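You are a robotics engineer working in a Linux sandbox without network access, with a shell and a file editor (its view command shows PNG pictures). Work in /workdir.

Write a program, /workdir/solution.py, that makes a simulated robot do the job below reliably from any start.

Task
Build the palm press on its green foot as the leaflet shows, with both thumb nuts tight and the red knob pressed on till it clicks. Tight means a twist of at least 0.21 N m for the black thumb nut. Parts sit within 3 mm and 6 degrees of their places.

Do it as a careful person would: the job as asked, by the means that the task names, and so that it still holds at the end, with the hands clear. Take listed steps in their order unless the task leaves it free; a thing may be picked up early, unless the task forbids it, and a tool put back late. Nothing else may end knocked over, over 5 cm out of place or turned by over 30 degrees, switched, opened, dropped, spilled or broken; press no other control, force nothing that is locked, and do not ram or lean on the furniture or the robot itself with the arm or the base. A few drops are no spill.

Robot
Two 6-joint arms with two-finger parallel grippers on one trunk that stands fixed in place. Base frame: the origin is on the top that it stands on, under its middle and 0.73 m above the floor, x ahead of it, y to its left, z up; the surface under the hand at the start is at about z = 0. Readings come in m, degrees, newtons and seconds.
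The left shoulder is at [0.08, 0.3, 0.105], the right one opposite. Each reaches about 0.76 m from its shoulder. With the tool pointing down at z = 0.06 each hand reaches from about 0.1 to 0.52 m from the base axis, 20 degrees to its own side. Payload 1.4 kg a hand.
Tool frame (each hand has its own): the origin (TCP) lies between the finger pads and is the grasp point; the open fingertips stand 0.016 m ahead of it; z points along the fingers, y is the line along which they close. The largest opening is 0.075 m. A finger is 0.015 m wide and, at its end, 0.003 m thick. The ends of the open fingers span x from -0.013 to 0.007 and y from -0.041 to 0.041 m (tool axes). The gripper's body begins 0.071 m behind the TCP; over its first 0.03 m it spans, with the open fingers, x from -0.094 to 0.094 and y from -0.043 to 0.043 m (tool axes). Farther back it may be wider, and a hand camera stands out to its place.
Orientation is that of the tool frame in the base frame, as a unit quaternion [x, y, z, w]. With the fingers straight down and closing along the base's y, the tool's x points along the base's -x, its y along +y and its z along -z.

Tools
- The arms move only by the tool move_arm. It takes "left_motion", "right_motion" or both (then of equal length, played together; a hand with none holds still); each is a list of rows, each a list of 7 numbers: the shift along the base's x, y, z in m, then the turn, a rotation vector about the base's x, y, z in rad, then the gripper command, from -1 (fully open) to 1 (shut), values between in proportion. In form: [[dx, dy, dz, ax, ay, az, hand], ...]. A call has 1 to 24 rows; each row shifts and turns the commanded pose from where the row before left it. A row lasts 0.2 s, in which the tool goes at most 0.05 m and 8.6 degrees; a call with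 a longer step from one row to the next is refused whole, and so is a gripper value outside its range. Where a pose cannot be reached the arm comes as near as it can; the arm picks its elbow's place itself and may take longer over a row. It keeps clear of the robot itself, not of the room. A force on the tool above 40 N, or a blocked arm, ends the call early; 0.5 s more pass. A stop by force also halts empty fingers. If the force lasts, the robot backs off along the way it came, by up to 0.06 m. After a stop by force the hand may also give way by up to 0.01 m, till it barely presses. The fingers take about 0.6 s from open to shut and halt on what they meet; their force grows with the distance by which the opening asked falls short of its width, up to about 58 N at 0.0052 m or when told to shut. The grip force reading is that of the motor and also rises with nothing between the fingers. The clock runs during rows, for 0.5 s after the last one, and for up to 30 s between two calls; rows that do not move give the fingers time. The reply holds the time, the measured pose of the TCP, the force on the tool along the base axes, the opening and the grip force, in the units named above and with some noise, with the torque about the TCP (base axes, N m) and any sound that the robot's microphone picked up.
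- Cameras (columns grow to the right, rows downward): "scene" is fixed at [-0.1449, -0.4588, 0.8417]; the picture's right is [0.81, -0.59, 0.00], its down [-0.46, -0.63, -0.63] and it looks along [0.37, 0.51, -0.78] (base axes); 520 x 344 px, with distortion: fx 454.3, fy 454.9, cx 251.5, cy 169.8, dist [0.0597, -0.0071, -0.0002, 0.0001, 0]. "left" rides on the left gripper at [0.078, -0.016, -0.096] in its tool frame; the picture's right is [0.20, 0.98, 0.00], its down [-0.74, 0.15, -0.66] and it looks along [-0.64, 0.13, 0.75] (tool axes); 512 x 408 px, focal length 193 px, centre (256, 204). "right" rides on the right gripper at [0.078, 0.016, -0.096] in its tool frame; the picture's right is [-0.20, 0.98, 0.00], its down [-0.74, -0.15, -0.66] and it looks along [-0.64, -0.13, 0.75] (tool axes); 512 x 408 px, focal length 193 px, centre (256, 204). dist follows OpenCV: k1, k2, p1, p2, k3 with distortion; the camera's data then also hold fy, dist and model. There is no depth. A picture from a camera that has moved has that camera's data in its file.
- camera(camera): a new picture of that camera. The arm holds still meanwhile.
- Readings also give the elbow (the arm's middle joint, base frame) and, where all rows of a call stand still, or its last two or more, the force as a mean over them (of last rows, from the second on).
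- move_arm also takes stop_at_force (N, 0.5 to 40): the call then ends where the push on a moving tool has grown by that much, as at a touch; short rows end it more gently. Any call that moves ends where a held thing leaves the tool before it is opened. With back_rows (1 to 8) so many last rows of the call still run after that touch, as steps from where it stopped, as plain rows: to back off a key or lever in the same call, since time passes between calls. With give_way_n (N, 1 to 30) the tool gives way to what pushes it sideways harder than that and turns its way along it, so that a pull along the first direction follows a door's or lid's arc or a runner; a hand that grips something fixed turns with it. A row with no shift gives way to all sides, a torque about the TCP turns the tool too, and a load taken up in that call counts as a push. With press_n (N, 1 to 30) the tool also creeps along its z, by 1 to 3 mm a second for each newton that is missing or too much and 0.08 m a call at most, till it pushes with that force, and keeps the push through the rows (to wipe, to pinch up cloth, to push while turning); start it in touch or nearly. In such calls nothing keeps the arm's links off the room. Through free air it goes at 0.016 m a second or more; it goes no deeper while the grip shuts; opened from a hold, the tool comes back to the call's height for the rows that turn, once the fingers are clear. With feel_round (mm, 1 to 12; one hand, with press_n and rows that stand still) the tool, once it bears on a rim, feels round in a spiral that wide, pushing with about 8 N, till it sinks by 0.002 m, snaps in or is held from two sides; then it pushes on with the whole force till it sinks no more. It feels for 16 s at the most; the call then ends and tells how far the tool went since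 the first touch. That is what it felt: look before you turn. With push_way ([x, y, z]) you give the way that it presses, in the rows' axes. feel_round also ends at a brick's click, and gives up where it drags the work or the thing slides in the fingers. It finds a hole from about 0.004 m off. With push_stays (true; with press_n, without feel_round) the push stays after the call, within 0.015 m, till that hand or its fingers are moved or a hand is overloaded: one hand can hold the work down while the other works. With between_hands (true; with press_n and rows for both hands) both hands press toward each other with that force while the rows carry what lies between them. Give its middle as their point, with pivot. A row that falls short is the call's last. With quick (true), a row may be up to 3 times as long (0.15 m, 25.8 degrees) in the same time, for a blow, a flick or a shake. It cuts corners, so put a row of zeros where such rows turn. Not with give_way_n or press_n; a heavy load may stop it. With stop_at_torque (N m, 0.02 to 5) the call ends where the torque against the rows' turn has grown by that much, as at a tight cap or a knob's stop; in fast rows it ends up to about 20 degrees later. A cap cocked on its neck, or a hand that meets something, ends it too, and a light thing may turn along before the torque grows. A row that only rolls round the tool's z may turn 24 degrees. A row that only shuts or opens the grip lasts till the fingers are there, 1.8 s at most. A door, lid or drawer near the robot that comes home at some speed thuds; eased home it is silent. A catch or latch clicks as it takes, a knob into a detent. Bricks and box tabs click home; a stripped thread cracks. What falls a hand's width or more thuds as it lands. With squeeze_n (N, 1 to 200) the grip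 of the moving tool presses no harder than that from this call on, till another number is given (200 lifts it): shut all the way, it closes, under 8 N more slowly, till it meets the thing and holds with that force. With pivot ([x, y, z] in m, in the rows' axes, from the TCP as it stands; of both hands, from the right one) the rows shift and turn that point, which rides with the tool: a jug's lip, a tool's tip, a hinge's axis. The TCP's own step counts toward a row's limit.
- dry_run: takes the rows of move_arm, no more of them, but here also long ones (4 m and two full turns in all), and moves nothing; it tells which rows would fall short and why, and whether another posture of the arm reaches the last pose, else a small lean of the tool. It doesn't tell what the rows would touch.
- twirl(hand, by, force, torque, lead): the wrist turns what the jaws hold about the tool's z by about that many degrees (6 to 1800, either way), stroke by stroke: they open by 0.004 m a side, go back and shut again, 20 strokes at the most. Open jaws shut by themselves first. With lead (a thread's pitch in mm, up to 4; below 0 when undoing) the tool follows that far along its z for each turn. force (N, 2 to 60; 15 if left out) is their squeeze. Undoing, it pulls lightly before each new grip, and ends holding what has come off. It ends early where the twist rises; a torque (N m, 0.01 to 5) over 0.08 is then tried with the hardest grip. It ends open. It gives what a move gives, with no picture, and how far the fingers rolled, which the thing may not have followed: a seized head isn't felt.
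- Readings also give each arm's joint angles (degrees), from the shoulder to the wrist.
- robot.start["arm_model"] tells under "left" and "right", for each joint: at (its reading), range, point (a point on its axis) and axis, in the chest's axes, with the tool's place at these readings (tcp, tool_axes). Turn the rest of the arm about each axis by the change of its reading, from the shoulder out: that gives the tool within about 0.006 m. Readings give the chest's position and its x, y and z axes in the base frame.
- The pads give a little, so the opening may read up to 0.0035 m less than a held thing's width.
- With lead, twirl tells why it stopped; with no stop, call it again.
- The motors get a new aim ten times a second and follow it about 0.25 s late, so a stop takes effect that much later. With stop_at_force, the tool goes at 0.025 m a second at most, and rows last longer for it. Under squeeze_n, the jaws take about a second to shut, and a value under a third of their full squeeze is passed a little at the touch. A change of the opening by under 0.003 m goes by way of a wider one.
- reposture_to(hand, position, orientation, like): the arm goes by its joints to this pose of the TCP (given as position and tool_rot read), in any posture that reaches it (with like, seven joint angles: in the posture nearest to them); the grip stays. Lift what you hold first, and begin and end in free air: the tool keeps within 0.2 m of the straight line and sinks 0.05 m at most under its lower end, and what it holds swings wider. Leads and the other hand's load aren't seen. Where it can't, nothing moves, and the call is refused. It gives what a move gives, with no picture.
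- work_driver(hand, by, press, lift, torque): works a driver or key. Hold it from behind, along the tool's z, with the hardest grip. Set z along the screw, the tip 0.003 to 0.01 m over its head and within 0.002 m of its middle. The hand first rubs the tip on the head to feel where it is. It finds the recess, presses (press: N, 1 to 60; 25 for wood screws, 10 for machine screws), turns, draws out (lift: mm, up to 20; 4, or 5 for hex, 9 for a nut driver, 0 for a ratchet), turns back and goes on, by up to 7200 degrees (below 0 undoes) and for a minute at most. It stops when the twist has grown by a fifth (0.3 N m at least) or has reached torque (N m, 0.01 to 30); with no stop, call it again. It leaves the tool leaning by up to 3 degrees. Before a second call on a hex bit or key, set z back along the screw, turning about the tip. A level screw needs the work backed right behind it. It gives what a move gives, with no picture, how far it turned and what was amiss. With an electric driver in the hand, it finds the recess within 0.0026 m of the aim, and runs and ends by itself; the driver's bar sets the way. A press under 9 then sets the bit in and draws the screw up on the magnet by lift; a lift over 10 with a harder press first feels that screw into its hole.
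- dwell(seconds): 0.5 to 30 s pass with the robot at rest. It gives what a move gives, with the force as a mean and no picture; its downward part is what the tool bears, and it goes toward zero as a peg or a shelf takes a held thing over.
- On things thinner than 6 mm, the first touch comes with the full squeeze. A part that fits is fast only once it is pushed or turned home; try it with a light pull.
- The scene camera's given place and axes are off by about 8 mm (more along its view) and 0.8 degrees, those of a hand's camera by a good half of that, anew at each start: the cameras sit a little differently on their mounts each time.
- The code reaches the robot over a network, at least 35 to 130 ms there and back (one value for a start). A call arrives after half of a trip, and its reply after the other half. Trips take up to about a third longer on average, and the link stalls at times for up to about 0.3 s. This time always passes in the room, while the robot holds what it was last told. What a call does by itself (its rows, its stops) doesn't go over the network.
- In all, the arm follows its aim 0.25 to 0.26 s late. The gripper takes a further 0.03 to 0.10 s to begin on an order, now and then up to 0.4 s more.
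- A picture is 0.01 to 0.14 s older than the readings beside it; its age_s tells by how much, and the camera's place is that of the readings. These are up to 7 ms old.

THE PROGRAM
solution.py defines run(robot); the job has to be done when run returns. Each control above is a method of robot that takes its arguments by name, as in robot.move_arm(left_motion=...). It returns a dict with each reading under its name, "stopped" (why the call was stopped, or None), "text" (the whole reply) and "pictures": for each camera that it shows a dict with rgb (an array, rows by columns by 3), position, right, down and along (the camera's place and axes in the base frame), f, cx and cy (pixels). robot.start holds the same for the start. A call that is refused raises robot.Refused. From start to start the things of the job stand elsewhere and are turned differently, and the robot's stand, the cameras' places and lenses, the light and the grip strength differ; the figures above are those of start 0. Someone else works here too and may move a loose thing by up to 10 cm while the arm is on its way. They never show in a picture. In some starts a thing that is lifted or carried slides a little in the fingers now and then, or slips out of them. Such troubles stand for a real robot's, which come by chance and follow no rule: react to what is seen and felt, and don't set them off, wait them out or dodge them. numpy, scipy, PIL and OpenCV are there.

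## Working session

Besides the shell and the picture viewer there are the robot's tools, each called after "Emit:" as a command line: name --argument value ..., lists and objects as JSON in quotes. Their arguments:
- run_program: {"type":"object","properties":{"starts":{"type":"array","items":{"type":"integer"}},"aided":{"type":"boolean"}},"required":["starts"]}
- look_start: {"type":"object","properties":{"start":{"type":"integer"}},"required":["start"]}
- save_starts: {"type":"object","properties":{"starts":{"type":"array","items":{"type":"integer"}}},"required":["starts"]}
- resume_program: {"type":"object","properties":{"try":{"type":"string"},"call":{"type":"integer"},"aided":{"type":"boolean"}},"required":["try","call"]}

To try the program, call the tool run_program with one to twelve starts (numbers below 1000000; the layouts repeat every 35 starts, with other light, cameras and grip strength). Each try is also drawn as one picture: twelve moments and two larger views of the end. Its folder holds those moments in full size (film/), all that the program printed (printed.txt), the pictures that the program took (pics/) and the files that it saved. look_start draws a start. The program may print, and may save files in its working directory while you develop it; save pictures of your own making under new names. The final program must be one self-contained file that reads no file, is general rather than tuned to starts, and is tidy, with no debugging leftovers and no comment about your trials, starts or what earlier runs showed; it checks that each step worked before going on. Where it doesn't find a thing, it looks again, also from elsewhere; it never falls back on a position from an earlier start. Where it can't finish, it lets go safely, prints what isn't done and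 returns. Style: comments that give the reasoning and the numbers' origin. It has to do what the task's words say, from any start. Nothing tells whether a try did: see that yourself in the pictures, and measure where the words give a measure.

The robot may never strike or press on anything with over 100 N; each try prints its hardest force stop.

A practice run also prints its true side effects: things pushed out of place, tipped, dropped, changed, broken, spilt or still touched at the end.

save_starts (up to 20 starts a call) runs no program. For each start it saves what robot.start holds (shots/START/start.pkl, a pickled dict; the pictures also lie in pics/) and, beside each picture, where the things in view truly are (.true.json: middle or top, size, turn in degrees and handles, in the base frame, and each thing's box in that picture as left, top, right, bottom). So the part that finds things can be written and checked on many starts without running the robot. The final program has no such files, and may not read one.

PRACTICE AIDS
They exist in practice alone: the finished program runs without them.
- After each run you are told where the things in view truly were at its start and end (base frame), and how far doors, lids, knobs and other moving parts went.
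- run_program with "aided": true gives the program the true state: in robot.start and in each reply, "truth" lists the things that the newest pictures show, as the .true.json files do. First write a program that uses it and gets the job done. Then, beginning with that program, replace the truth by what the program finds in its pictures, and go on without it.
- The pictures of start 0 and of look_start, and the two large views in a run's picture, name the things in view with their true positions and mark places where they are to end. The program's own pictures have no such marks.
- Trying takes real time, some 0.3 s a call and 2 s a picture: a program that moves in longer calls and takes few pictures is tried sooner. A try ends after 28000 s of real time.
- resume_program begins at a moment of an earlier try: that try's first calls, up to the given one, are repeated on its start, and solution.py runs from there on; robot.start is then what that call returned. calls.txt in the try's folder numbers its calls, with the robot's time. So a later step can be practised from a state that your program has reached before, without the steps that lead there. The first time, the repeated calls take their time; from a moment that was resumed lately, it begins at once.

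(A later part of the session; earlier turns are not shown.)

```bash
cd /workdir && cat src/a_geometry.py src/b_shapes.py
```

```text
"""Build the palm press: die, two sleeves, bridge, two thumb nuts, spring, ram, knob.

The fits are about half a millimetre wide, while the arms are soft, sticky and read
several degrees wrong. So each arm first calibrates itself by looking at the foot, the
parts are found in those same pictures, and every part is measured again by the hand's
camera before it is gripped and before it is put in.

Units are m, rad, N and s. A pose is a 4 x 4 matrix. "The room" is the base frame, pinned
to the foot where that was first seen.
"""
import collections
import contextlib
import functools
import itertools
import math

import cv2
import numpy as np
from scipy.ndimage import maximum_filter1d, median_filter, minimum_filter1d
from scipy.spatial.transform import Rotation

MM = 1e-3
DEG = np.pi / 180
UP = np.array([0.0, 0.0, 1.0])


class Failed(Exception):
    """A step did not work out; the text says what was seen or felt."""


class Hopeless(Exception):
    """Trying again would not help."""


# ---------------------------------------------------------------- geometry

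def turn(vector):
    """The rotation matrix of a rotation vector."""
    return cv2.Rodrigues(np.array(vector, float))[0]


def turn_of(matrix):
    """The rotation vector of a rotation matrix or a pose."""
    return Rotation.from_matrix(matrix[:3, :3]).as_rotvec()


def pose(place=(0, 0, 0), axes=None):
    result = np.eye(4)
    result[:3, 3] = place
    if axes is not None:
        result[:3, :3] = axes
    return result


def inverse(frame):
    return pose(-frame[:3, 3] @ frame[:3, :3], frame[:3, :3].T)


def carry(frame, points):
    """Points given in a frame, as seen from outside it."""
    return np.asarray(points) @ frame[:3, :3].T + frame[:3, 3]


def step(six):
    """The pose of a shift and a rotation vector."""
    return pose(six[:3], turn(six[3:]))


def step_between(first, second):
    """The six numbers for which first @ step(six) is second."""
    change = inverse(first) @ second
    return np.r_[change[:3, 3], turn_of(change)]


def step_outside(frame):
    """The matrix that restates a small step of a frame as a step outside it."""
    axes = frame[:3, :3]
    return np.block([[axes, np.cross(frame[:3, 3], axes.T).T], [0 * axes, axes]])


def raised(frame, height):
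    return pose(height * UP) @ frame


def spun(frame, angle):
    return frame @ pose(axes=turn(angle * UP))


def blend(first, second, share):
    return first @ step(share * step_between(first, second))


def norm(vector):
    return np.linalg.norm(vector, axis=-1)


def hand_axes(heading, tilt, lean=0.0):
    """Fingers down, swung forward by tilt toward the heading, and sideways by lean."""
    return (turn(heading * UP) @ turn([lean, 0, 0]) @ turn([0, -tilt, 0])
            @ np.diag([-1.0, 1.0, -1.0]))


# ---------------------------------------------------------------- shapes

def line_points(start, end, count):
    """Points along a line, each with the line's direction."""
    start, end = np.array(start, float), np.array(end, float)
    shares = np.arange(1, count + 1)[:, None] / (count + 1)
    return np.c_[start + shares * (end - start),
                 np.tile((end - start) / norm(end - start), (count, 1))]


def circle_points(x, y, z, radius):
    """Points round a level circle, about 2.5 mm apart, each with its tangent."""
    angle = np.linspace(0, 2 * np.pi, 3 + int(radius / 0.43 / MM), endpoint=False)
    cos, sin = np.cos(angle), np.sin(angle)
    return np.c_[x + radius * cos, y + radius * sin, z + 0 * cos, -sin, cos, 0 * cos]


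def slab(starts, ways, low, high):
    """Where rays enter and leave the space between two values of one coordinate."""
    one, other = (low - starts) / ways, (high - starts) / ways
    return np.minimum(one, other), np.maximum(one, other)


def ball(starts, ways, radius):
    """Where rays enter and leave a ball, or a disc, round the origin."""
    a, b = (ways * ways).sum(1), (starts * ways).sum(1)
    root = np.sqrt(np.maximum(b * b - a * ((starts * starts).sum(1) - radius ** 2), 0))
    return (-b - root) / a, (root - b) / a


def outside_distance(*beyond):
    """Signed distance from a solid, given how far points lie beyond each pair of faces."""
    beyond = np.array(beyond)
    return np.sqrt(np.square(np.maximum(beyond, 0)).sum(0)) + np.minimum(beyond.max(0), 0)


SKIN = 0.15 * MM  # solids shrink by this in sight tests, so as not to hide their own edges


class Round:
    """An upright cylinder, given in mm."""

    def __init__(self, radius, low, high, x=0, y=0):
        self.radius, self.low, self.high, self.x, self.y = MM * np.array([radius, low, high, x, y])

    def edges(self, eye):
        x, y, radius = self.x, self.y, self.radius
        found = [circle_points(x, y, z, radius) for z in (self.low, self.high)]
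        facing = np.arctan2(eye[1] - y, eye[0] - x)
        aside = np.arccos(radius / max(np.hypot(eye[0] - x, eye[1] - y), radius))
        count = max(2, int((self.high - self.low) / (3.5 * MM)))
        for angle in (facing - aside, facing + aside):
            at = x + radius * np.cos(angle), y + radius * np.sin(angle)
            found.append(line_points((*at, self.low), (*at, self.high), count))
        return np.vstack(found)

    def span(self, points, ways):
        return ball(points[:, :2] - (self.x, self.y), ways[:, :2], self.radius - SKIN)

    def hides(self, points, eye):
        ways = eye - points + 1e-12
        enters, leaves = zip(slab(points[:, 2], ways[:, 2], self.low + SKIN, self.high - SKIN),
                             self.span(points, ways))
        return np.minimum(np.minimum(*leaves), 1) > np.maximum(np.maximum(*enters), 0)

    def beside(self, x, y):
        return [np.hypot(x - self.x, y - self.y) - self.radius]


class Mouth(Round):
    """The rim of a hole in a level face."""

    def __init__(self, radius, height, x=0):
        super().__init__(radius, height, height, x)

    def edges(self, _eye):
        return circle_points(self.x, self.y, self.high, self.radius)

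    def hides(self, points, _eye):
        return np.zeros(len(points), bool)


class Dome(Round):
    """The cap of a ball, given by its base's radius and its two heights."""

    def __init__(self, *sizes):
        super().__init__(*sizes)
        rise = self.high - self.low
        self.curve = (self.radius ** 2 + rise ** 2) / (2 * rise)
        self.centre = (self.high - self.curve) * UP

    def edges(self, eye):
        far = norm(eye - self.centre)
        axes = np.linalg.svd([eye - self.centre])[2][::-1]  # its last row lies along the sight
        rim = circle_points(0, 0, 0, self.curve * np.sqrt(max(1 - (self.curve / far) ** 2, 0)))
        rim = np.c_[rim[:, :3] @ axes + self.centre + (eye - self.centre) * (self.curve / far) ** 2,
                    rim[:, 3:] @ axes]
        return np.vstack([rim[rim[:, 2] > self.low], [0, 0, self.high, 1, 0, 0],
                          circle_points(0, 0, self.low, self.radius)[::7]])

    def span(self, points, ways):
        return ball(points - self.centre, ways, self.curve - SKIN)


class Coil(Round):
    """A spring, seen as the middle line of its wire: six turns, with half a turn flat at each end."""

    def edges(self, _eye):
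        turns = np.linspace(0, 6, 150)
        heights = np.interp(turns, (0.5, 5.5), (self.low + 0.8 * MM, self.high - 0.8 * MM))
        around = (self.radius - 0.7 * MM) * np.exp(2j * np.pi * turns)
        points = np.c_[around.real, around.imag, heights]
        tangents = np.gradient(points, axis=0)
        return np.c_[points, tangents / norm(tangents)[:, None]]

    hides = Mouth.hides


class Block:
    """An upright box about the z axis, given in mm by its half sizes and two heights."""

    def __init__(self, half_x, half_y, low, high):
        self.half_x, self.half_y, self.low, self.high = MM * np.array([half_x, half_y, low, high])

    def edges(self, _eye):
        corners = np.array([(1, 1), (-1, 1), (-1, -1), (1, -1)]) * (self.half_x, self.half_y)
        found = []
        for one, other in zip(corners, np.roll(corners, 1, 0)):
            count = int(norm(one - other) / (4 * MM))
            found += [line_points((*one, z), (*other, z), count) for z in (self.low, self.high)]
            found.append(line_points((*one, self.low), (*one, self.high), 3))
        return np.vstack(found)

    def hides(self, points, eye):
        enter, leave = slab(points, eye - points + 1e-12,
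                            np.array([-self.half_x, -self.half_y, self.low]) + SKIN,
                            np.array([self.half_x, self.half_y, self.high]) - SKIN)
        return np.minimum(leave.min(1), 1) > np.maximum(enter.max(1), 0)

    def beside(self, x, y):
        return [abs(x) - self.half_x, abs(y) - self.half_y]


# The kit's dimensions, measured photogrammetrically. Each origin is the middle of the
# underside. Foot and bridge are long along their x.
SHAPES = {
    "foot": [Block(84.9, 44.9, 0.6, 17.9), Round(13.2, 17.8, 17.9)]
    + [Round(3.7, 17.9, 108.3, x=x) for x in (-50, 50)]
    + [Round(3.9, 108.3, 122.4, x=x) for x in (-50, 50)]
    + [Round(5.1, 17.9, 22.1, x=x, y=y) for x in (-74.1, 74.1) for y in (-33, 33)],
    "die": [Round(13.3, 0, 18.3), Mouth(10.6, 19.2)],
    "sleeve": [Round(11, 0, 75), Mouth(5.5, 0), Mouth(5.5, 75)],
    "bridge": [Block(67.9, 18, 0.4, 16), Round(8.8, 16, 24.2), Mouth(6.6, 0.4), Mouth(6.6, 24.2)]
    + [Mouth(4.2, z, x) for x in (-50, 50) for z in (0.4, 16)],
    "nut": [Round(14.7, 5.3, 15), Round(7.8, 0.4, 5.3), Mouth(4.1, 0.4), Mouth(4.1, 15)],
    "spring": [Coil(11.7, 0, 30)],
    "ram": [Round(5.8, 0.8, 82.4), Round(14, 82.4, 90), Round(4.7, 90, 100.6)],
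    "knob": [Round(11.8, 0.1, 16.1), Round(20.9, 16.1, 25.2), Dome(20.9, 25.2, 32.2), Mouth(5.5, 0.1)],
    "press": [Block(68, 20, 0, 124)],  # the room that the built press takes
    # The camera mast and the arms' turrets, as wide as dry_run keeps a hand away from them.
    "robot": [Round(55, 0, 65), Round(25, 65, 900)]
    + [Round(radius, 0, high, x=60, y=y) for radius, high in ((78, 100), (56, 165))
       for y in (-300, 300)],
    "ledges": [Round(38, 33, 60, x=60, y=y) for y in (-222, 222)],  # they jut from the turrets
}
# Each part's colour, the tilts about its x axis at which it can come to rest, and for each
# of them the height in mm of what then shows from above.
LOOKS = {"bridge": ("green", {0: 16, 90: 36, 141: 24, 180: 24}),
         "die": ("brass", {0: 20, 90: 13, 180: 20}),
         "knob": ("red", {0: 23, 59.5: 18, 90: 21, 180: 16}),
         "nut": ("black", {0: 15, 90: 15, 180: 10}),
         "sleeve": ("steel", {0: 75, 90: 11}),
         "ram": ("steel", {0: 89, 84.3: 10}),
         "spring": ("steel", {0: 29, 90: 12})}
LYING_LONG = [("bridge", 0), ("sleeve", 90), ("ram", 84.3)]  # one end may then be propped up


class Thing:
    """A piece of the kit and where it is believed to be (None while that is unknown)."""

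    def __init__(self, kind, frame=None):
        self.kind, self.frame, self.solids = kind, frame, SHAPES[kind]
        self.hull = np.vstack([solid.edges(UP)[:, :3] for solid in self.solids])
        self.height, self.reach = self.hull[:, 2].max(), norm(self.hull).max()
        self.wire = isinstance(self.solids[0], Coil)
        # A part that is there has a third or more of its edges met, the thin and shiny spring
        # and ram a fifth; clutter stays under these shares.
        self.least_met = 0.15 if kind in ("spring", "ram") else 0.22
        self.fitted = self.tumbled = False
        self.step_done = None
        self.hints = []  # poses to check first while it is missing
        self.sighted_at = []  # where it seemed to be found since it was last gripped

    @property
    def place(self):
        return self.frame[:3, 3]

    @property
    def upright(self):
        return self.frame[2, 2] > np.cos(15 * DEG)

    @property
    def looks_round(self):
        return self.kind not in ("bridge", "foot") and abs(self.frame[2, 2]) > np.cos(15 * DEG)

    @property
    def middle(self):
        return carry(self.frame, self.height / 2 * UP)

    @property
    def top(self):
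        return carry(self.frame, self.hull)[:, 2].max()

    def resting(self, place, axes):
        """The pose with these axes in which it rests with its middle above a place."""
        turned = (self.hull - self.height / 2 * UP) @ axes.T
        return pose(place - turned[:, 2].min() * UP, axes) @ pose(-self.height / 2 * UP)

    def upended(self, frame):
        return frame @ pose(self.height * UP, turn([np.pi, 0, 0]))

    def pieces(self):
        return [carry(self.frame, solid.edges(UP)[:, :3]) for solid in self.solids]

    def edges(self, eye):
        """Points on the edges and outlines as seen from the eye, and their tangents."""
        eye = carry(inverse(self.frame), eye)
        found = np.vstack([solid.edges(eye) for solid in self.solids])
        return carry(self.frame, found[:, :3]), found[:, 3:] @ self.frame[:3, :3].T

    def hides(self, points, eye):
        back = inverse(self.frame)
        points, eye = carry(back, points), carry(back, eye)
        return np.any([solid.hides(points, eye) for solid in self.solids], axis=0)

    def distance(self, points):
        """The hands come from above, so all that lies under an upright solid counts as in it."""
        x, y, z = carry(inverse(self.frame), points).T
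        under = np.inf if self.upright else 0
        return np.min([outside_distance(*solid.beside(x, y),
                                        np.maximum(z - solid.high, solid.low - under - z))
                       for solid in self.solids], axis=0)


WIDEST = 0.075
PAD = MM * np.array([-2, 0, 6])  # the middle of the pads' ends, in the tool frame
# A finger is a blade. Its sections in mm, measured with the other hand's camera:
# tool z, least and greatest tool x, and thickness outward from the pad.
FINGER_SECTIONS = MM * np.array([(15.7, -6.3, 5.4, 3.0), (-12, -30, 6, 7.6), (-30, -46, 6, 15.2),
                                 (-44, -66, 6, 21), (-52, -92, 6, 24), (-71, -92, 6, 25)])
# Straight stretches of a finger's outline in its own camera: (x, from the pad, z) in mm.
FINGER_OUTLINE = [((5.39, 0, 15.63), (5.39, 3.04, 15.63), 1),
                  ((5.39, 3.04, 15.63), (5.94, 7.62, -12.02), 10),
                  ((5.94, 7.62, -12.02), (6.03, 23.74, -50.69), 16),
                  ((-6.28, 0, 15.62), (-45.47, 1.78, -30.0), 14)]


def hand_pieces(opening):
    """Fingers, slide plate and motor as convex pieces, 2 x 2 x 2 corners in the tool frame."""
    pieces = []
    for side in (-1, 1):
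        rings = [[[(x, side * (opening / 2 + y), z) for x in (least, most)] for y in (0, thick)]
                 for z, least, most, thick in FINGER_SECTIONS]
        pieces += [np.array(pair) for pair in zip(rings, rings[1:])]
    return pieces + [box_corners((-94, 6), (-43, 43), (-88, -71)),
                     box_corners((-73, -15), (-29, 29), (-195, -88))]


def box_corners(xs, ys, zs):
    return MM * np.array(list(itertools.product(xs, ys, zs)), float).reshape(2, 2, 2, 3)


@functools.lru_cache(maxsize=32)
def hand_surface(opening):
    """Points on the whole hand with its camera, too close for a stud to pass between them."""
    rails = box_corners((-94, 6), (-43, 43), (-71, -58))
    camera = box_corners((70, 102), (-38, 38), (-127, -90))
    bracket = box_corners((-15, 70), (-22, 22), (-122, -105))
    found = []
    for corners in hand_pieces(opening) + [rails, camera, bracket]:
        for axis in range(3):
            first, second = np.moveaxis(corners, axis, 0)
            count = int(norm(second - first).max() / (8 * MM)) + 2
            corners = np.linspace(first, second, count, axis=axis)
        outer = np.ones(corners.shape[:3], bool)
        outer[1:-1, 1:-1, 1:-1] = False
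        found.append(corners[outer])
    return np.unique(np.vstack(found).round(4), axis=0)
```

```bash
cd /workdir && cat src/c_arm.py
```

```text
# ---------------------------------------------------------------- the arms

# Link lengths as robot.start["arm_model"] gives them. Joints here: yaw, shoulder, elbow,
# wrist pitch, wrist swing and roll, signed alike for both arms. The limits keep some
# degrees from the stops.
UPPER_ARM, FOREARM, WRIST = 0.264, np.array([0.245, 0, 0.06]), 0.074
SHOULDER_AHEAD, WRIST_TO_TCP = 0.02, np.array([0.044, 0, 0.1662])
LOWEST = DEG * np.array([-145, -85, 5, -85, -85, -110])
HIGHEST = DEG * np.array([145, 115, 172, 85, 85, 110])
FINGERS_DOWN = hand_axes(0, 0)

# A joint is a spring (N m per rad) toward its aim and sticks till that is some tenths of a
# degree away. These values were fitted to the readings after small steps.
STIFFNESS = np.array([80, 80, 80, 10, 10, 10])
FRICTION = DEG * np.array([0.39, 0.45, 0.82, 0.68, 0.73, 0.6])
FRICTION_PER_LOAD = DEG * np.array([0, 0.09, 0, 0, 0, 0])

# What lies between the readings and the truth, as 5 rows of 6: joint zero errors, the
# camera's error on its mount, the error of the arm's base, flex (rad per N m) and play.
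# Typical values and spreads are from calibrating this type of arm on the foot.
USUAL_ERRORS = np.array([np.zeros(6), np.zeros(6), [0, 0, 0, 0, -1.2 * DEG, 0],
                         DEG * np.array([0, 0.045, 0.06, 0.27, 0.4, 0.15]),
                         DEG * np.array([0.18, 0.05, 0.03, 0.02, 0.05, 0.05])])
ERROR_SPREADS = np.array([DEG * np.array([3, 0.6, 0.6, 2, 2, 4]),
                          [6 * MM] * 3 + [0.4 * DEG] * 3,
                          [25 * MM, 25 * MM, 5 * MM, 0.3 * DEG, 0.5 * DEG, 0.3 * DEG],
                          DEG * np.array([0.001, 0.015, 0.03, 0.07, 0.1, 0.1]),
                          DEG * np.array([0.03, 0.02, 0.02, 0.02, 0.02, 0.02])])


def chain(base, joints):
    """The tool's pose, and a point on each joint's axis with that axis."""
    links = [([0, 0, 0], 2, 0), ([SHOULDER_AHEAD, 0, 0], 1, 0), (UPPER_ARM * UP, 1, np.pi / 2),
             (FOREARM, 1, np.pi / 2), (-WRIST * UP, 0, 0), ([0, 0, 0], 2, 0)]
    place, axes, points, ways = base, np.eye(3), [], []
    for (link, axis, straight), angle in zip(links, joints):
        place = place + axes @ link
        points.append(place)
        ways.append(axes[:, axis])
        axes = axes @ turn(np.eye(3)[axis] * (angle - straight))
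    axes = axes @ FINGERS_DOWN
    return pose(place + axes @ WRIST_TO_TCP, axes), np.array(points), np.array(ways)


def jacobian(base, joints):
    """Shift of the TCP and turn of the tool for each joint's turn."""
    tool, points, ways = chain(base, joints)
    return np.c_[np.cross(ways, tool[:3, 3] - points), ways].T


def unchain(base, tool):
    """The elbow-up joint angles for a pose; one too far away gets a straight elbow."""
    wrist = carry(tool, -WRIST_TO_TCP) - base
    yaw = np.arctan2(wrist[1], wrist[0])
    rest = turn(-yaw * UP) @ tool[:3, :3] @ FINGERS_DOWN
    pitch = np.arctan2(rest[0, 2], rest[2, 2])
    out = np.hypot(*wrist[:2]) - SHOULDER_AHEAD + WRIST * np.sin(pitch)
    up = wrist[2] + WRIST * np.cos(pitch)
    fore = norm(FOREARM)
    cos = (out ** 2 + up ** 2 - UPPER_ARM ** 2 - fore ** 2) / (2 * UPPER_ARM * fore)
    bend = np.arccos(np.clip(cos, -1, 1))
    shoulder = np.arctan2(out, up) - np.arctan2(fore * np.sin(bend),
                                                UPPER_ARM + fore * np.cos(bend))
    elbow = bend + np.arctan2(FOREARM[2], FOREARM[0])
    return np.array([yaw, shoulder, elbow, pitch + np.pi - shoulder - elbow,
                     -np.arcsin(np.clip(rest[1, 2], -1, 1)), np.arctan2(rest[1, 0], rest[1, 1])])


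def spare_angle(joints):
    """How far the joints are from their limits; the elbow is kept from going straight."""
    return min((joints - LOWEST).min(), (HIGHEST - joints).min(), joints[2] - 28 * DEG)


def weight_torques(base, joints):
    """The arm's own weight on each joint; the masses are rough, the fitted flex scales them."""
    tool, points, ways = chain(base, joints)
    masses = np.array([0, 1.5, 1.0, 0.47, 0.4, 0.7])
    middles = np.vstack([(points[:4] + points[1:5]) / 2,
                         points[4] + np.array([[0, 0, 0.02], [0.008, 0, 0.08]]) @ tool[:3, :3].T])
    moments = np.array([masses[i:] @ (middles[i:] - points[i]) for i in range(6)])
    return 9.81 * (ways[:, 1] * moments[:, 0] - ways[:, 0] * moments[:, 1])


class Arm:
    """One arm: its readings, its calibration and the aim that its motors were last given."""

    def __init__(self, robot, name):
        self.robot, self.name = robot, name
        self.side = 1 if name == "left" else -1
        self.base = np.array([0.06, 0.3 * self.side, 0.105])
        self.errors = USUAL_ERRORS.copy()
        self.take_reading(robot.start)
        self.aim = self.target = self.joints  # what the motors are told, and what is meant
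        self.trims = np.zeros((2, 6))  # learnt additions to the lead, for turning either way
        self.grip = -1.0
        self.heard = ""
        self.barred = []  # joint angles at which a try has failed
        self.grasp = self.in_hand = None  # how a part was taken, and its pose in the tool frame
        self.given_mount = inverse(chain(self.base, self.joints)[0]) @ camera_pose(
            robot.start["pictures"][name])

    def take_reading(self, reply):
        """Joint angles come in steps of 0.1 degree; the TCP's reading (0.1 mm) sharpens them."""
        self.reply = reply
        yaw, shoulder, _, elbow, pitch, swing, roll = reply[self.name + "_joint angles"]
        joints = DEG * np.array([-self.side * yaw, shoulder, elbow, pitch,
                                 self.side * (swing - 90), self.side * roll])
        miss = reply[self.name + "_position"] - chain(self.base, joints)[0][:3, 3]
        slopes = jacobian(self.base, joints)[:3]
        trust = (0.12 * MM / (0.04 * DEG)) ** 2
        self.joints = joints + slopes.T @ np.linalg.solve(slopes @ slopes.T + trust * np.eye(3),
                                                          miss)
        self.opening = reply[self.name + "_gripper_width"]

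    def mirrored(self, joints):
        return joints * (self.side, 1, 1, 1, self.side, self.side)

    def posture(self):
        """All that the true pose depends on: joints, their load, and the side of their play."""
        return (self.joints, weight_torques(self.base, self.joints),
                np.tanh((self.aim - self.joints) / (0.23 * DEG)))

    def stand(self, errors):
        return pose(self.base) @ step(errors[2]) @ pose(-self.base)

    def tool_at(self, posture, errors):
        joints, load, side = posture
        true_joints = joints + errors[0] + errors[3] * load - errors[4] * side
        return self.stand(errors) @ chain(self.base, true_joints)[0]

    def mount(self, errors):
        return self.given_mount @ step(errors[1])

    @property
    def tool(self):
        """Where the tool truly is in the room."""
        return self.tool_at(self.posture(), self.errors)

    def tool_for(self, joints):
        """Where the tool truly is at these joint readings."""
        return self.tool_at((joints, weight_torques(self.base, joints), 0), self.errors)

    @property
    def goal(self):
        """The pose that the tool is meant to have."""
        return self.tool_for(self.target)

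    def lead(self, joints, sides):
        """How far beyond the joints the aim has to lie to turn them these ways (1, 0 or -1)."""
        friction = FRICTION + FRICTION_PER_LOAD * abs(weight_torques(self.base, joints))
        return sides * friction + (self.trims * [1 + sides, 1 - sides]).mean(0)

    def joints_for(self, tool):
        """The joint readings at which the tool truly has this pose."""
        joints = unchain(self.base, inverse(self.stand(self.errors)) @ tool)
        return joints - self.errors[0] - self.errors[3] * weight_torques(self.base, joints)

    def motion(self, aims):
        """The argument of move_arm or dry_run that gives the motors one aim per row.

        The robot takes shifts to 0.1 mm; rounding the places first keeps that from adding up.
        """
        tools = [chain(self.base, aim)[0] for aim in [self.aim, *aims]]
        return {self.name + "_motion": [
            np.r_[after[:3, 3].round(4) - before[:3, 3].round(4), turn_of(after @ inverse(before)),
                  self.grip].tolist() for before, after in zip(tools, tools[1:])]}

    def can_follow(self, path, then=()):
        """Whether the robot's guard against meeting itself lets the arm take this path."""
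        thinned = path[::-(len(path) // (24 - len(then)) + 1)][::-1]
        return "fall short" not in self.robot.dry_run(**self.motion([*thinned, *then]))["text"]

    def send(self, aims, **options):
        """Play the aims. Whatever ends a call early also sets the aim to where the arm is."""
        for first in range(0, len(aims), 24):
            batch = aims[first:first + 24]
            self.take_reading(self.robot.move_arm(**self.motion(batch), **options))
            self.aim = batch[-1]
            self.heard += self.reply.get("heard") or ""
            if self.reply["stopped"] or "out of reach" in self.reply["text"]:
                self.aim = self.target = self.joints
                raise Failed(f"{self.name} arm: {self.reply['stopped'] or 'out of reach'}")

    def rows_through(self, corners):
        """Aims from corner to corner in joint space, within a row's 50 mm and 8.6 degrees."""
        aims = [self.aim]
        for corner in np.clip(corners, LOWEST - 2 * DEG, HIGHEST + 2 * DEG):
            start, change = aims[-1], corner - aims[-1]
            speeds = np.array([jacobian(self.base, start + share * change) @ change
                               for share in np.linspace(0, 1, 5)])
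            need = max(norm(speeds[:, :3]).max() / 0.046, norm(speeds[:, 3:]).max() / (8 * DEG))
            count = int(need) + 1
            aims += [start + change * (i + 1) / count for i in range(count)]
        return aims[1:]

    def restate_aim(self, joints):
        """Rows are relative; this absolute move makes the motors' aim known."""
        tool = chain(self.base, joints)[0]
        with contextlib.suppress(self.robot.Refused):  # close to the robot's body it declines
            self.take_reading(self.robot.reposture_to(
                hand=self.name, position=tool[:3, 3].tolist(),
                orientation=Rotation.from_matrix(tool[:3, :3]).as_quat().tolist(),
                like=self.reply[self.name + "_joint angles"]))
            self.aim = self.target = joints

    @property
    def held(self):
        return self.grasp and self.grasp.part

    def failures_at(self, joints):
        return sum(abs(joints - barred).max() < 12 * DEG for barred in self.barred)

    def grips(self, width):
        """Whether the shut fingers stand at a width, less what the pads give."""
        return abs(self.opening + 1.5 * MM - width) < 3 * MM

    def look(self):
        return View(self, self.robot.camera(camera=self.name)["pictures"][self.name])
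```

```bash
cd /workdir && cat src/d_vision.py
```

```text
# ---------------------------------------------------------------- pictures

def camera_pose(picture):
    axes = np.column_stack([picture["right"], picture["down"], picture["along"]])
    return pose(picture["position"], Rotation.from_matrix(axes).as_matrix())


def sample(image, pixels, smoothing=cv2.INTER_LINEAR):
    """An image's values at a 2-d array of pixel positions; zero outside it."""
    return cv2.remap(image, pixels.astype(np.float32), None, smoothing)


def ramp(values, zero_at, one_at):
    return np.clip((values - zero_at) / (one_at - zero_at), 0, 1)


class View:
    """A picture from a hand's camera, with the camera's pose in the room."""

    def __init__(self, arm, picture):
        self.arm, self.posture, self.opening = arm, arm.posture(), arm.opening
        self.rgb = np.asarray(picture["rgb"])
        self.focus = picture["f"]
        self.centre = np.array([picture["cx"], picture["cy"]]) - 0.5  # counts pixel middles
        self.foot_fit = None
        self.follow_calibration()

    def follow_calibration(self):
        """Take the pose from the arm's calibration and blank out the hand itself."""
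        mount = self.arm.mount(self.arm.errors)
        self.frame = self.arm.tool_at(self.posture, self.arm.errors) @ mount
        hand = self.outline_mask(hand_pieces(self.opening), mount)
        self.clear = 1 - cv2.dilate(hand, np.ones((7, 7), np.uint8))
        self.clear[:3] = self.clear[-3:] = self.clear[:, :3] = self.clear[:, -3:] = 0

    @property
    def eye(self):
        return self.frame[:3, 3]

    def project(self, points, camera=None):
        """Pixel positions; what lies behind the camera lands far outside the picture."""
        seen = carry(inverse(self.frame if camera is None else camera), points)
        depth = seen[..., 2:]
        pixels = self.centre + self.focus * seen[..., :2] / np.maximum(depth, 0.01)
        return np.where(depth > 0.01, pixels, -1e4)

    def shows(self, points):
        columns, rows = np.clip(np.rint(self.project(points)).astype(int), 0,
                                np.array(self.clear.shape[::-1]) - 1).T
        return self.clear[rows, columns] > 0

    def outline_mask(self, pieces, camera=None):
        """The pixels covered by some convex pieces, each given by its points."""
        mask = np.zeros(self.rgb.shape[:2], np.uint8)
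        for points in pieces:
            pixels = self.project(points.reshape(-1, 3), camera)
            pixels = pixels[pixels[:, 0] > -1e4]
            if len(pixels):
                cv2.fillConvexPoly(mask, cv2.convexHull(np.rint(pixels).astype(np.int32)), 1)
        return mask

    def smooth(self, blur=0.6):
        return cv2.GaussianBlur(self.rgb.astype(np.float32), (0, 0), blur)

    def tones(self):
        """Brightness, redness and blueness against the bench top, as logarithms.

        Ratios to the bench cancel the camera's colour cast; the last two also ignore shadows.
        """
        red, green, blue = cv2.split(np.log((self.smooth(0.8) + 4) / (self.arm.bench_colour + 4)))
        return green, red - green, blue - green

    def colour(self, name):
        """How much each pixel has the named colour, from 0 to 1."""
        return COLOURS[name](*self.tones()).astype(np.float32)


# Each ramp runs from a tone that the bench or a shadow may have to one that the part has.
COLOURS = {
    "green": lambda light, red, blue: ramp(red, -0.2, -0.36),
    "brass": lambda light, red, blue: ramp(blue, -0.4, -0.8),
    "red": lambda light, red, blue: ramp(red, 0.45, 0.8),
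    "black": lambda light, red, blue: (ramp(light, -0.3, -0.6) * ramp(blue, -0.05, 0.05)
                                       * ramp(abs(red), 0.3, 0.15)),
    "steel": lambda light, red, blue: (ramp(light, -0.8, -0.5) * ramp(blue, 0.01, 0.06)
                                       * ramp(abs(red), 0.3, 0.15)),
    "wood": lambda light, red, blue: ramp(red, 0.05, 0.12) * ramp(blue, -0.05, -0.12),
    "paper": lambda light, red, blue: ramp(light, -0.5, -0.2) * ramp(blue, 0.05, 0.11),
}


def normals_of(view, camera, points, tangents):
    """Pixel positions of edge points and the unit normals of their edges in the picture."""
    pixels = view.project(points, camera)
    along = view.project(points + 0.1 * MM * tangents, camera) - pixels
    return pixels, along[..., ::-1] * (1, -1) / (norm(along)[..., None] + 1e-12)


def find_edges(image, pixels, normals, reach, wire):
    """Offset along each normal to the clearest colour step, or thin line, and its size."""
    offsets = np.arange(-reach - 2.5, reach + 2.51, 0.5)
    across = pixels[:, None] + offsets[:, None] * normals[:, None]
    along = normals[:, None, ::-1] * (1, -1)
    profile = np.atleast_3d(sum(sample(image, across + k * along, cv2.INTER_CUBIC)
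                                for k in (-1, 0, 1)) / 3)
    if wire:
        steps = norm(profile[:, 4:-4] - (profile[:, 8:] + profile[:, :-8]) / 2)
    else:
        steps = norm(profile[:, 5:-3] - profile[:, 3:-5])
    before, here, after, offsets = steps[:, :-2], steps[:, 1:-1], steps[:, 2:], offsets[5:-5]
    peaks = here * ((here >= before) & (here > after))
    best = np.argmax(peaks * np.exp(-(offsets / reach) ** 2), axis=1)
    at = np.arange(len(pixels)), best
    bend = np.minimum(before[at] - 2 * here[at] + after[at], -1e-6)
    return offsets[best] + np.clip(0.25 * (before[at] - after[at]) / bend, -0.5, 0.5), peaks[at]


def unhidden_edges(view, thing, others=()):
    """The thing's edge points and tangents that no piece of the kit hides in this view."""
    points, tangents = thing.edges(view.eye)
    seen = ~np.any([other.hides(points, view.eye) for other in (thing, *others)], axis=0)
    return points[seen], tangents[seen]


def visible_edges(view, thing, others=()):
    """Those of them that also lie in the picture, and not behind the hand."""
    points, tangents = unhidden_edges(view, thing, others)
    shown = view.shows(points)
    return points[shown], tangents[shown]


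def edge_equations(view, image, camera, points, tangents, reach, wire=False):
    """Normal equations for the camera step that lays the points onto the picture's edges.

    Also returns each point's weight: near 1 on a clear edge that is already met, else near 0.
    """
    if len(points) == 0:
        return np.zeros((6, 6)), np.zeros(6), np.zeros(0)
    pixels, normals = normals_of(view, camera, points, tangents)
    offsets, sizes = find_edges(image, pixels, normals, reach, wire)
    # Grain makes steps of up to about 3 grey levels.
    support = sizes ** 2 / (sizes ** 2 + 6 ** 2) / (1 + (offsets / (0.3 * reach)) ** 2) ** 2
    # Edges under 2.5 pixels apart blur into one another.
    apart = pixels[:, None] - pixels
    ahead = abs(np.einsum("ijk,ik->ij", apart, normals))
    beside = abs(np.einsum("ijk,ik->ij", apart, normals[:, ::-1] * (1, -1)))
    crowded = ((ahead > 0.6) & (ahead < 2.5) & (beside < 1.5)).any(1)
    # Neighbouring points err together, so each counts as good to 0.3 of the reach only.
    weights = support * np.where(crowded, 0.1, 1) / (0.3 * reach) ** 2
    seen = carry(inverse(camera), points)
    slopes = np.c_[normals, -(normals * seen[:, :2]).sum(1) / seen[:, 2]]
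    slopes *= view.focus / seen[:, 2:]
    slopes = np.c_[-slopes, np.cross(slopes, seen)]
    return slopes.T @ (slopes * weights[:, None]), slopes.T @ (weights * offsets), support


def fit_camera(view, image, edges, start, spreads, reaches):
    """Move a camera from its start pose, held there by the spreads, till the edges match.

    Returns the pose, the information that the picture alone gives, and the points' weights.
    """
    camera, hold = start, np.diag(1 / np.square(spreads))
    for reach in reaches:
        information, pull, support = edge_equations(view, image, camera, *edges, reach)
        camera = camera @ step(np.linalg.solve(information + hold,
                                               pull + hold @ step_between(camera, start)))
    return camera, information, support


def refine(thing, views, spreads, others, about):
    """Move a thing till its edges match; the spreads hold it back, about a frame in the room."""
    start, images = thing.frame, [view.smooth() for view in views]
    hold = step_outside(inverse(about) @ start)
    hold = hold.T @ np.diag(1 / np.square(spreads)) @ hold
    for reach in (3, 2, 2, 2):
        total, pulls = hold.copy(), hold @ step_between(thing.frame, start)
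        for view, image in zip(views, images):
            information, pull, _ = edge_equations(view, image, view.frame,
                                                  *visible_edges(view, thing, others), reach, thing.wire)
            # A step of the thing acts like the opposite step of the camera.
            like = -step_outside(inverse(view.frame) @ thing.frame)
            total, pulls = total + like.T @ information @ like, pulls + like.T @ pull
        thing.frame = thing.frame @ step(np.linalg.solve(total, pulls))


def edge_field(rgb, wire):
    """Each pixel's edge direction as a doubled angle, scaled by how it stands out nearby."""
    slopes = np.atleast_3d(cv2.GaussianBlur(rgb.astype(np.float32), (0, 0), 0.8))
    if wire:  # a thin line shows in the slope of the slope
        slopes = np.dstack(np.gradient(slopes, axis=(0, 1)))
    down, right = np.gradient(slopes, axis=(0, 1))
    strength = (down ** 2 + right ** 2).sum(2)
    # Grain leaves slopes of about 1.5 grey levels a pixel.
    usual = (strength + cv2.GaussianBlur(strength, (0, 0), 2.5)) + 1.5 ** 2
    return np.dstack([(right ** 2 - down ** 2).sum(2), 2 * (right * down).sum(2)]) / usual[..., None]


def edge_scores(thing, views, frames, others):
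    """For each of some nearby poses, the share of a thing's edges that the views bear out."""
    moves = np.array(frames) @ inverse(thing.frame)
    axes, shifts = moves[:, :3, :3].transpose(0, 2, 1), moves[:, None, :3, 3]
    scores, count = np.zeros(len(moves)), 10  # so that a handful of points can't score high
    for view in views:
        points, tangents = unhidden_edges(view, thing, others)
        if view.shows(points).any():
            pixels, normals = normals_of(view, view.frame, points @ axes + shifts, tangents @ axes)
            left, top = corner = np.maximum(pixels.min((0, 1)) - 8, 0).astype(int)
            right, bottom = (pixels.max((0, 1)) + 8).astype(int)
            crop = np.s_[top:bottom, left:right]
            field = np.dstack([edge_field(view.rgb[crop], thing.wire), view.clear[crop]])
            (cos, sin, shown), (x, y) = sample(field, pixels - corner).T, normals.T
            scores += (shown * (cos * (x * x - y * y) + sin * 2 * x * y)).sum(0)
            count += shown.sum(0)
    return scores / count


def colour_share(thing, views):
    """How much of a thing's outline is filled with its own colour."""
    masks = [view.outline_mask(thing.pieces()) * view.clear for view in views]
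    filled = sum((mask * view.colour(LOOKS[thing.kind][0])).sum() for mask, view in zip(masks, views))
    return filled / (np.sum(masks) + 1)


def spread_out(frame, about, *choices):
    """A pose moved in all the ways that lists of shifts and turns about a frame combine to."""
    sixes = np.array(list(itertools.product(*choices)), float)
    moves = np.tile(np.eye(4), (len(sixes), 1, 1))
    moves[:, :3, 3], moves[:, :3, :3] = sixes[:, :3], Rotation.from_rotvec(sixes[:, 3:]).as_matrix()
    return about @ moves @ inverse(about) @ frame


def locate(thing, views, frames, spreads, others=(), about=None):
    """The best of some poses for a thing, refined, and the share of its edges that are met.

    A pose some millimetres from the expected one has to be better by a sixth to win. Edges
    count only together with the right colour, as an empty seat has much the same ones.
    """
    moved = Thing(thing.kind, thing.frame)
    ends = np.c_[thing.hull[::20], np.ones(len(thing.hull[::20]))].T
    off = np.square((frames - thing.frame) @ ends).sum(1).mean(1)
    liking, best = 6 + np.exp(-off / (4 * MM) ** 2), -np.inf
    for angle in DEG * np.arange(0, 360, 45 if thing.wire else 360):  # where the wire begins
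        scores = liking * edge_scores(thing, views, spun(frames, angle), others)
        if scores.max() > best:
            best, moved.frame = scores.max(), spun(frames[scores.argmax()], angle)
    refine(moved, views, spreads, others, pose(moved.middle) if about is None else about)
    back = thing.wire * np.arctan2(*(inverse(moved.frame) @ thing.frame)[1::-1, 0])
    met = edge_scores(moved, views, [moved.frame], others)[0]
    return spun(moved.frame, back), met * ramp(colour_share(moved, views), 0.05, 0.25)


def both_ways(most, pitch):
    count = int(most / pitch)
    return pitch * np.arange(-count, count + 1)


def locate_resting(thing, views, within, others=()):
    """Locate a thing that keeps its height and tilt; it may have shifted and turned a little."""
    shifts = both_ways(within, 1.3 * MM)
    turns = [0] if thing.looks_round else both_ways(within, 2 * MM) / thing.reach
    frames = spread_out(thing.frame, pose(thing.middle), shifts, shifts, [0], [0], [0], turns)
    return locate(thing, views, frames, [3 * MM, 3 * MM, 0.3 * MM, 0.1 * DEG, 0.1 * DEG, 10 * DEG],
                  others)


def locate_propped(thing, views, within, others):
    """Locate a long part that lies with one end on the bench and the other on something higher."""
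    across = np.cross(thing.frame[:3, 0 if thing.kind == "bridge" else 2], UP)
    tilted = [thing.resting(thing.middle * (1, 1, 0), turn(tilt * across) @ thing.frame[:3, :3])
              for tilt in both_ways(26 * DEG, 5 * DEG)]
    frame, _ = max((locate_resting(Thing(thing.kind, frame), views, within, others)
                    for frame in tilted), key=lambda found: found[1])
    shifts = both_ways(3 * MM, 1.4 * MM)
    rolls = both_ways(21 * DEG, 4 * DEG) if thing.kind == "bridge" else [0]
    frames = spread_out(frame, frame @ pose(16 * MM * UP), shifts, shifts, shifts, rolls, [0], [0])
    return locate(Thing(thing.kind, frame), views, frames, [3 * MM] * 3 + [3 * DEG] * 3, others)


def cup_votes(die, views):
    """How many more views show the die's cup where it is thought to be than at its other end.

    In the cup the brightness varies by over a tenth, on the flat end by a fiftieth.
    """
    votes = 0
    for view, (height, way) in itertools.product(views, ((die.height, 1), (0, -1))):
        face = carry(die.frame, np.vstack([circle_points(0, 0, height, radius * MM)[:, :3]
                                           for radius in (3, 6, 9)]))
        sight = view.eye - face.mean(0)
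        if way * die.frame[:3, 2] @ sight > 0.4 * norm(sight) and view.shows(face).all():
            votes += way * np.sign(sample(view.tones()[0], view.project(face)[None]).std() - 0.07)
    return votes


def locate_tumbled(thing, views, within, others):
    """Like locate_resting, but a part with much the same outline both ways may be upside down."""
    def evidence(frame, met):
        moved = Thing(thing.kind, frame)
        if thing.kind == "die":
            return 10 * cup_votes(moved, views)
        return (met - 0.2) * sum(len(visible_edges(view, moved, others)[0]) for view in views)

    found = locate_resting(thing, views, within, others)
    if thing.kind in ("die", "nut", "bridge"):
        other = locate_resting(Thing(thing.kind, thing.upended(thing.frame)), views, within, others)
        if evidence(*other) > evidence(*found) + 5:  # edge points beyond what chance meets
            return other
    return found


def locate_held(part, view, tool, others):
    """Locate a part in the fingers. They centre it along y, but it may slide down, and the
    bridge's weight may also swing it.
    """
    pads = tool @ pose(PAD)
    level = pads @ pose(axes=turn([0, np.arctan2(-tool[2, 0], -tool[2, 2]), 0]))
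    swings = both_ways(15 * DEG, 2 * MM / part.reach) if part.kind == "bridge" else [0]
    frames = spread_out(part.frame, level, both_ways(4 * MM, 1.2 * MM), [0],
                        MM * np.arange(-3, 34, 1.5), [0], swings, [0])
    spreads = [1.5 * MM, 0.3 * MM, 1.5 * MM, 0.3 * DEG, DEG, 0.3 * DEG]
    return locate(part, [view], frames, spreads, others, pads)


def best_shift(evidence, mask, reach):
    """The shift in pixels that lays a mask over the most evidence, which is signed."""
    padded = np.pad(evidence.astype(np.float32), reach)
    scores = cv2.matchTemplate(padded, mask.astype(np.float32), cv2.TM_CCORR)
    return np.array(cv2.minMaxLoc(scores)[3]) - reach


class Plan:
    """A top-down grid over the bench; rows run along x, columns along y."""

    def __init__(self, least, most, cell):
        self.least, self.cell = np.array(least), cell
        self.places = np.stack(np.meshgrid(*(np.arange(a, b, cell) for a, b in zip(least, most)),
                                           indexing="ij"), -1)

    def pixels(self, view, height):
        return view.project(np.dstack([self.places, np.full(self.places.shape[:2], height)]))

    def offsets(self, reach):
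        """The x and y of the cells of a square kernel."""
        count = int(np.ceil(reach / self.cell))
        return self.cell * np.mgrid[-count:count + 1, -count:count + 1]


def mean_under(image, kernel):
    kernel = kernel.astype(np.float32)
    return cv2.filter2D(image.astype(np.float32), -1, kernel / kernel.sum(),
                        borderType=cv2.BORDER_CONSTANT)
```

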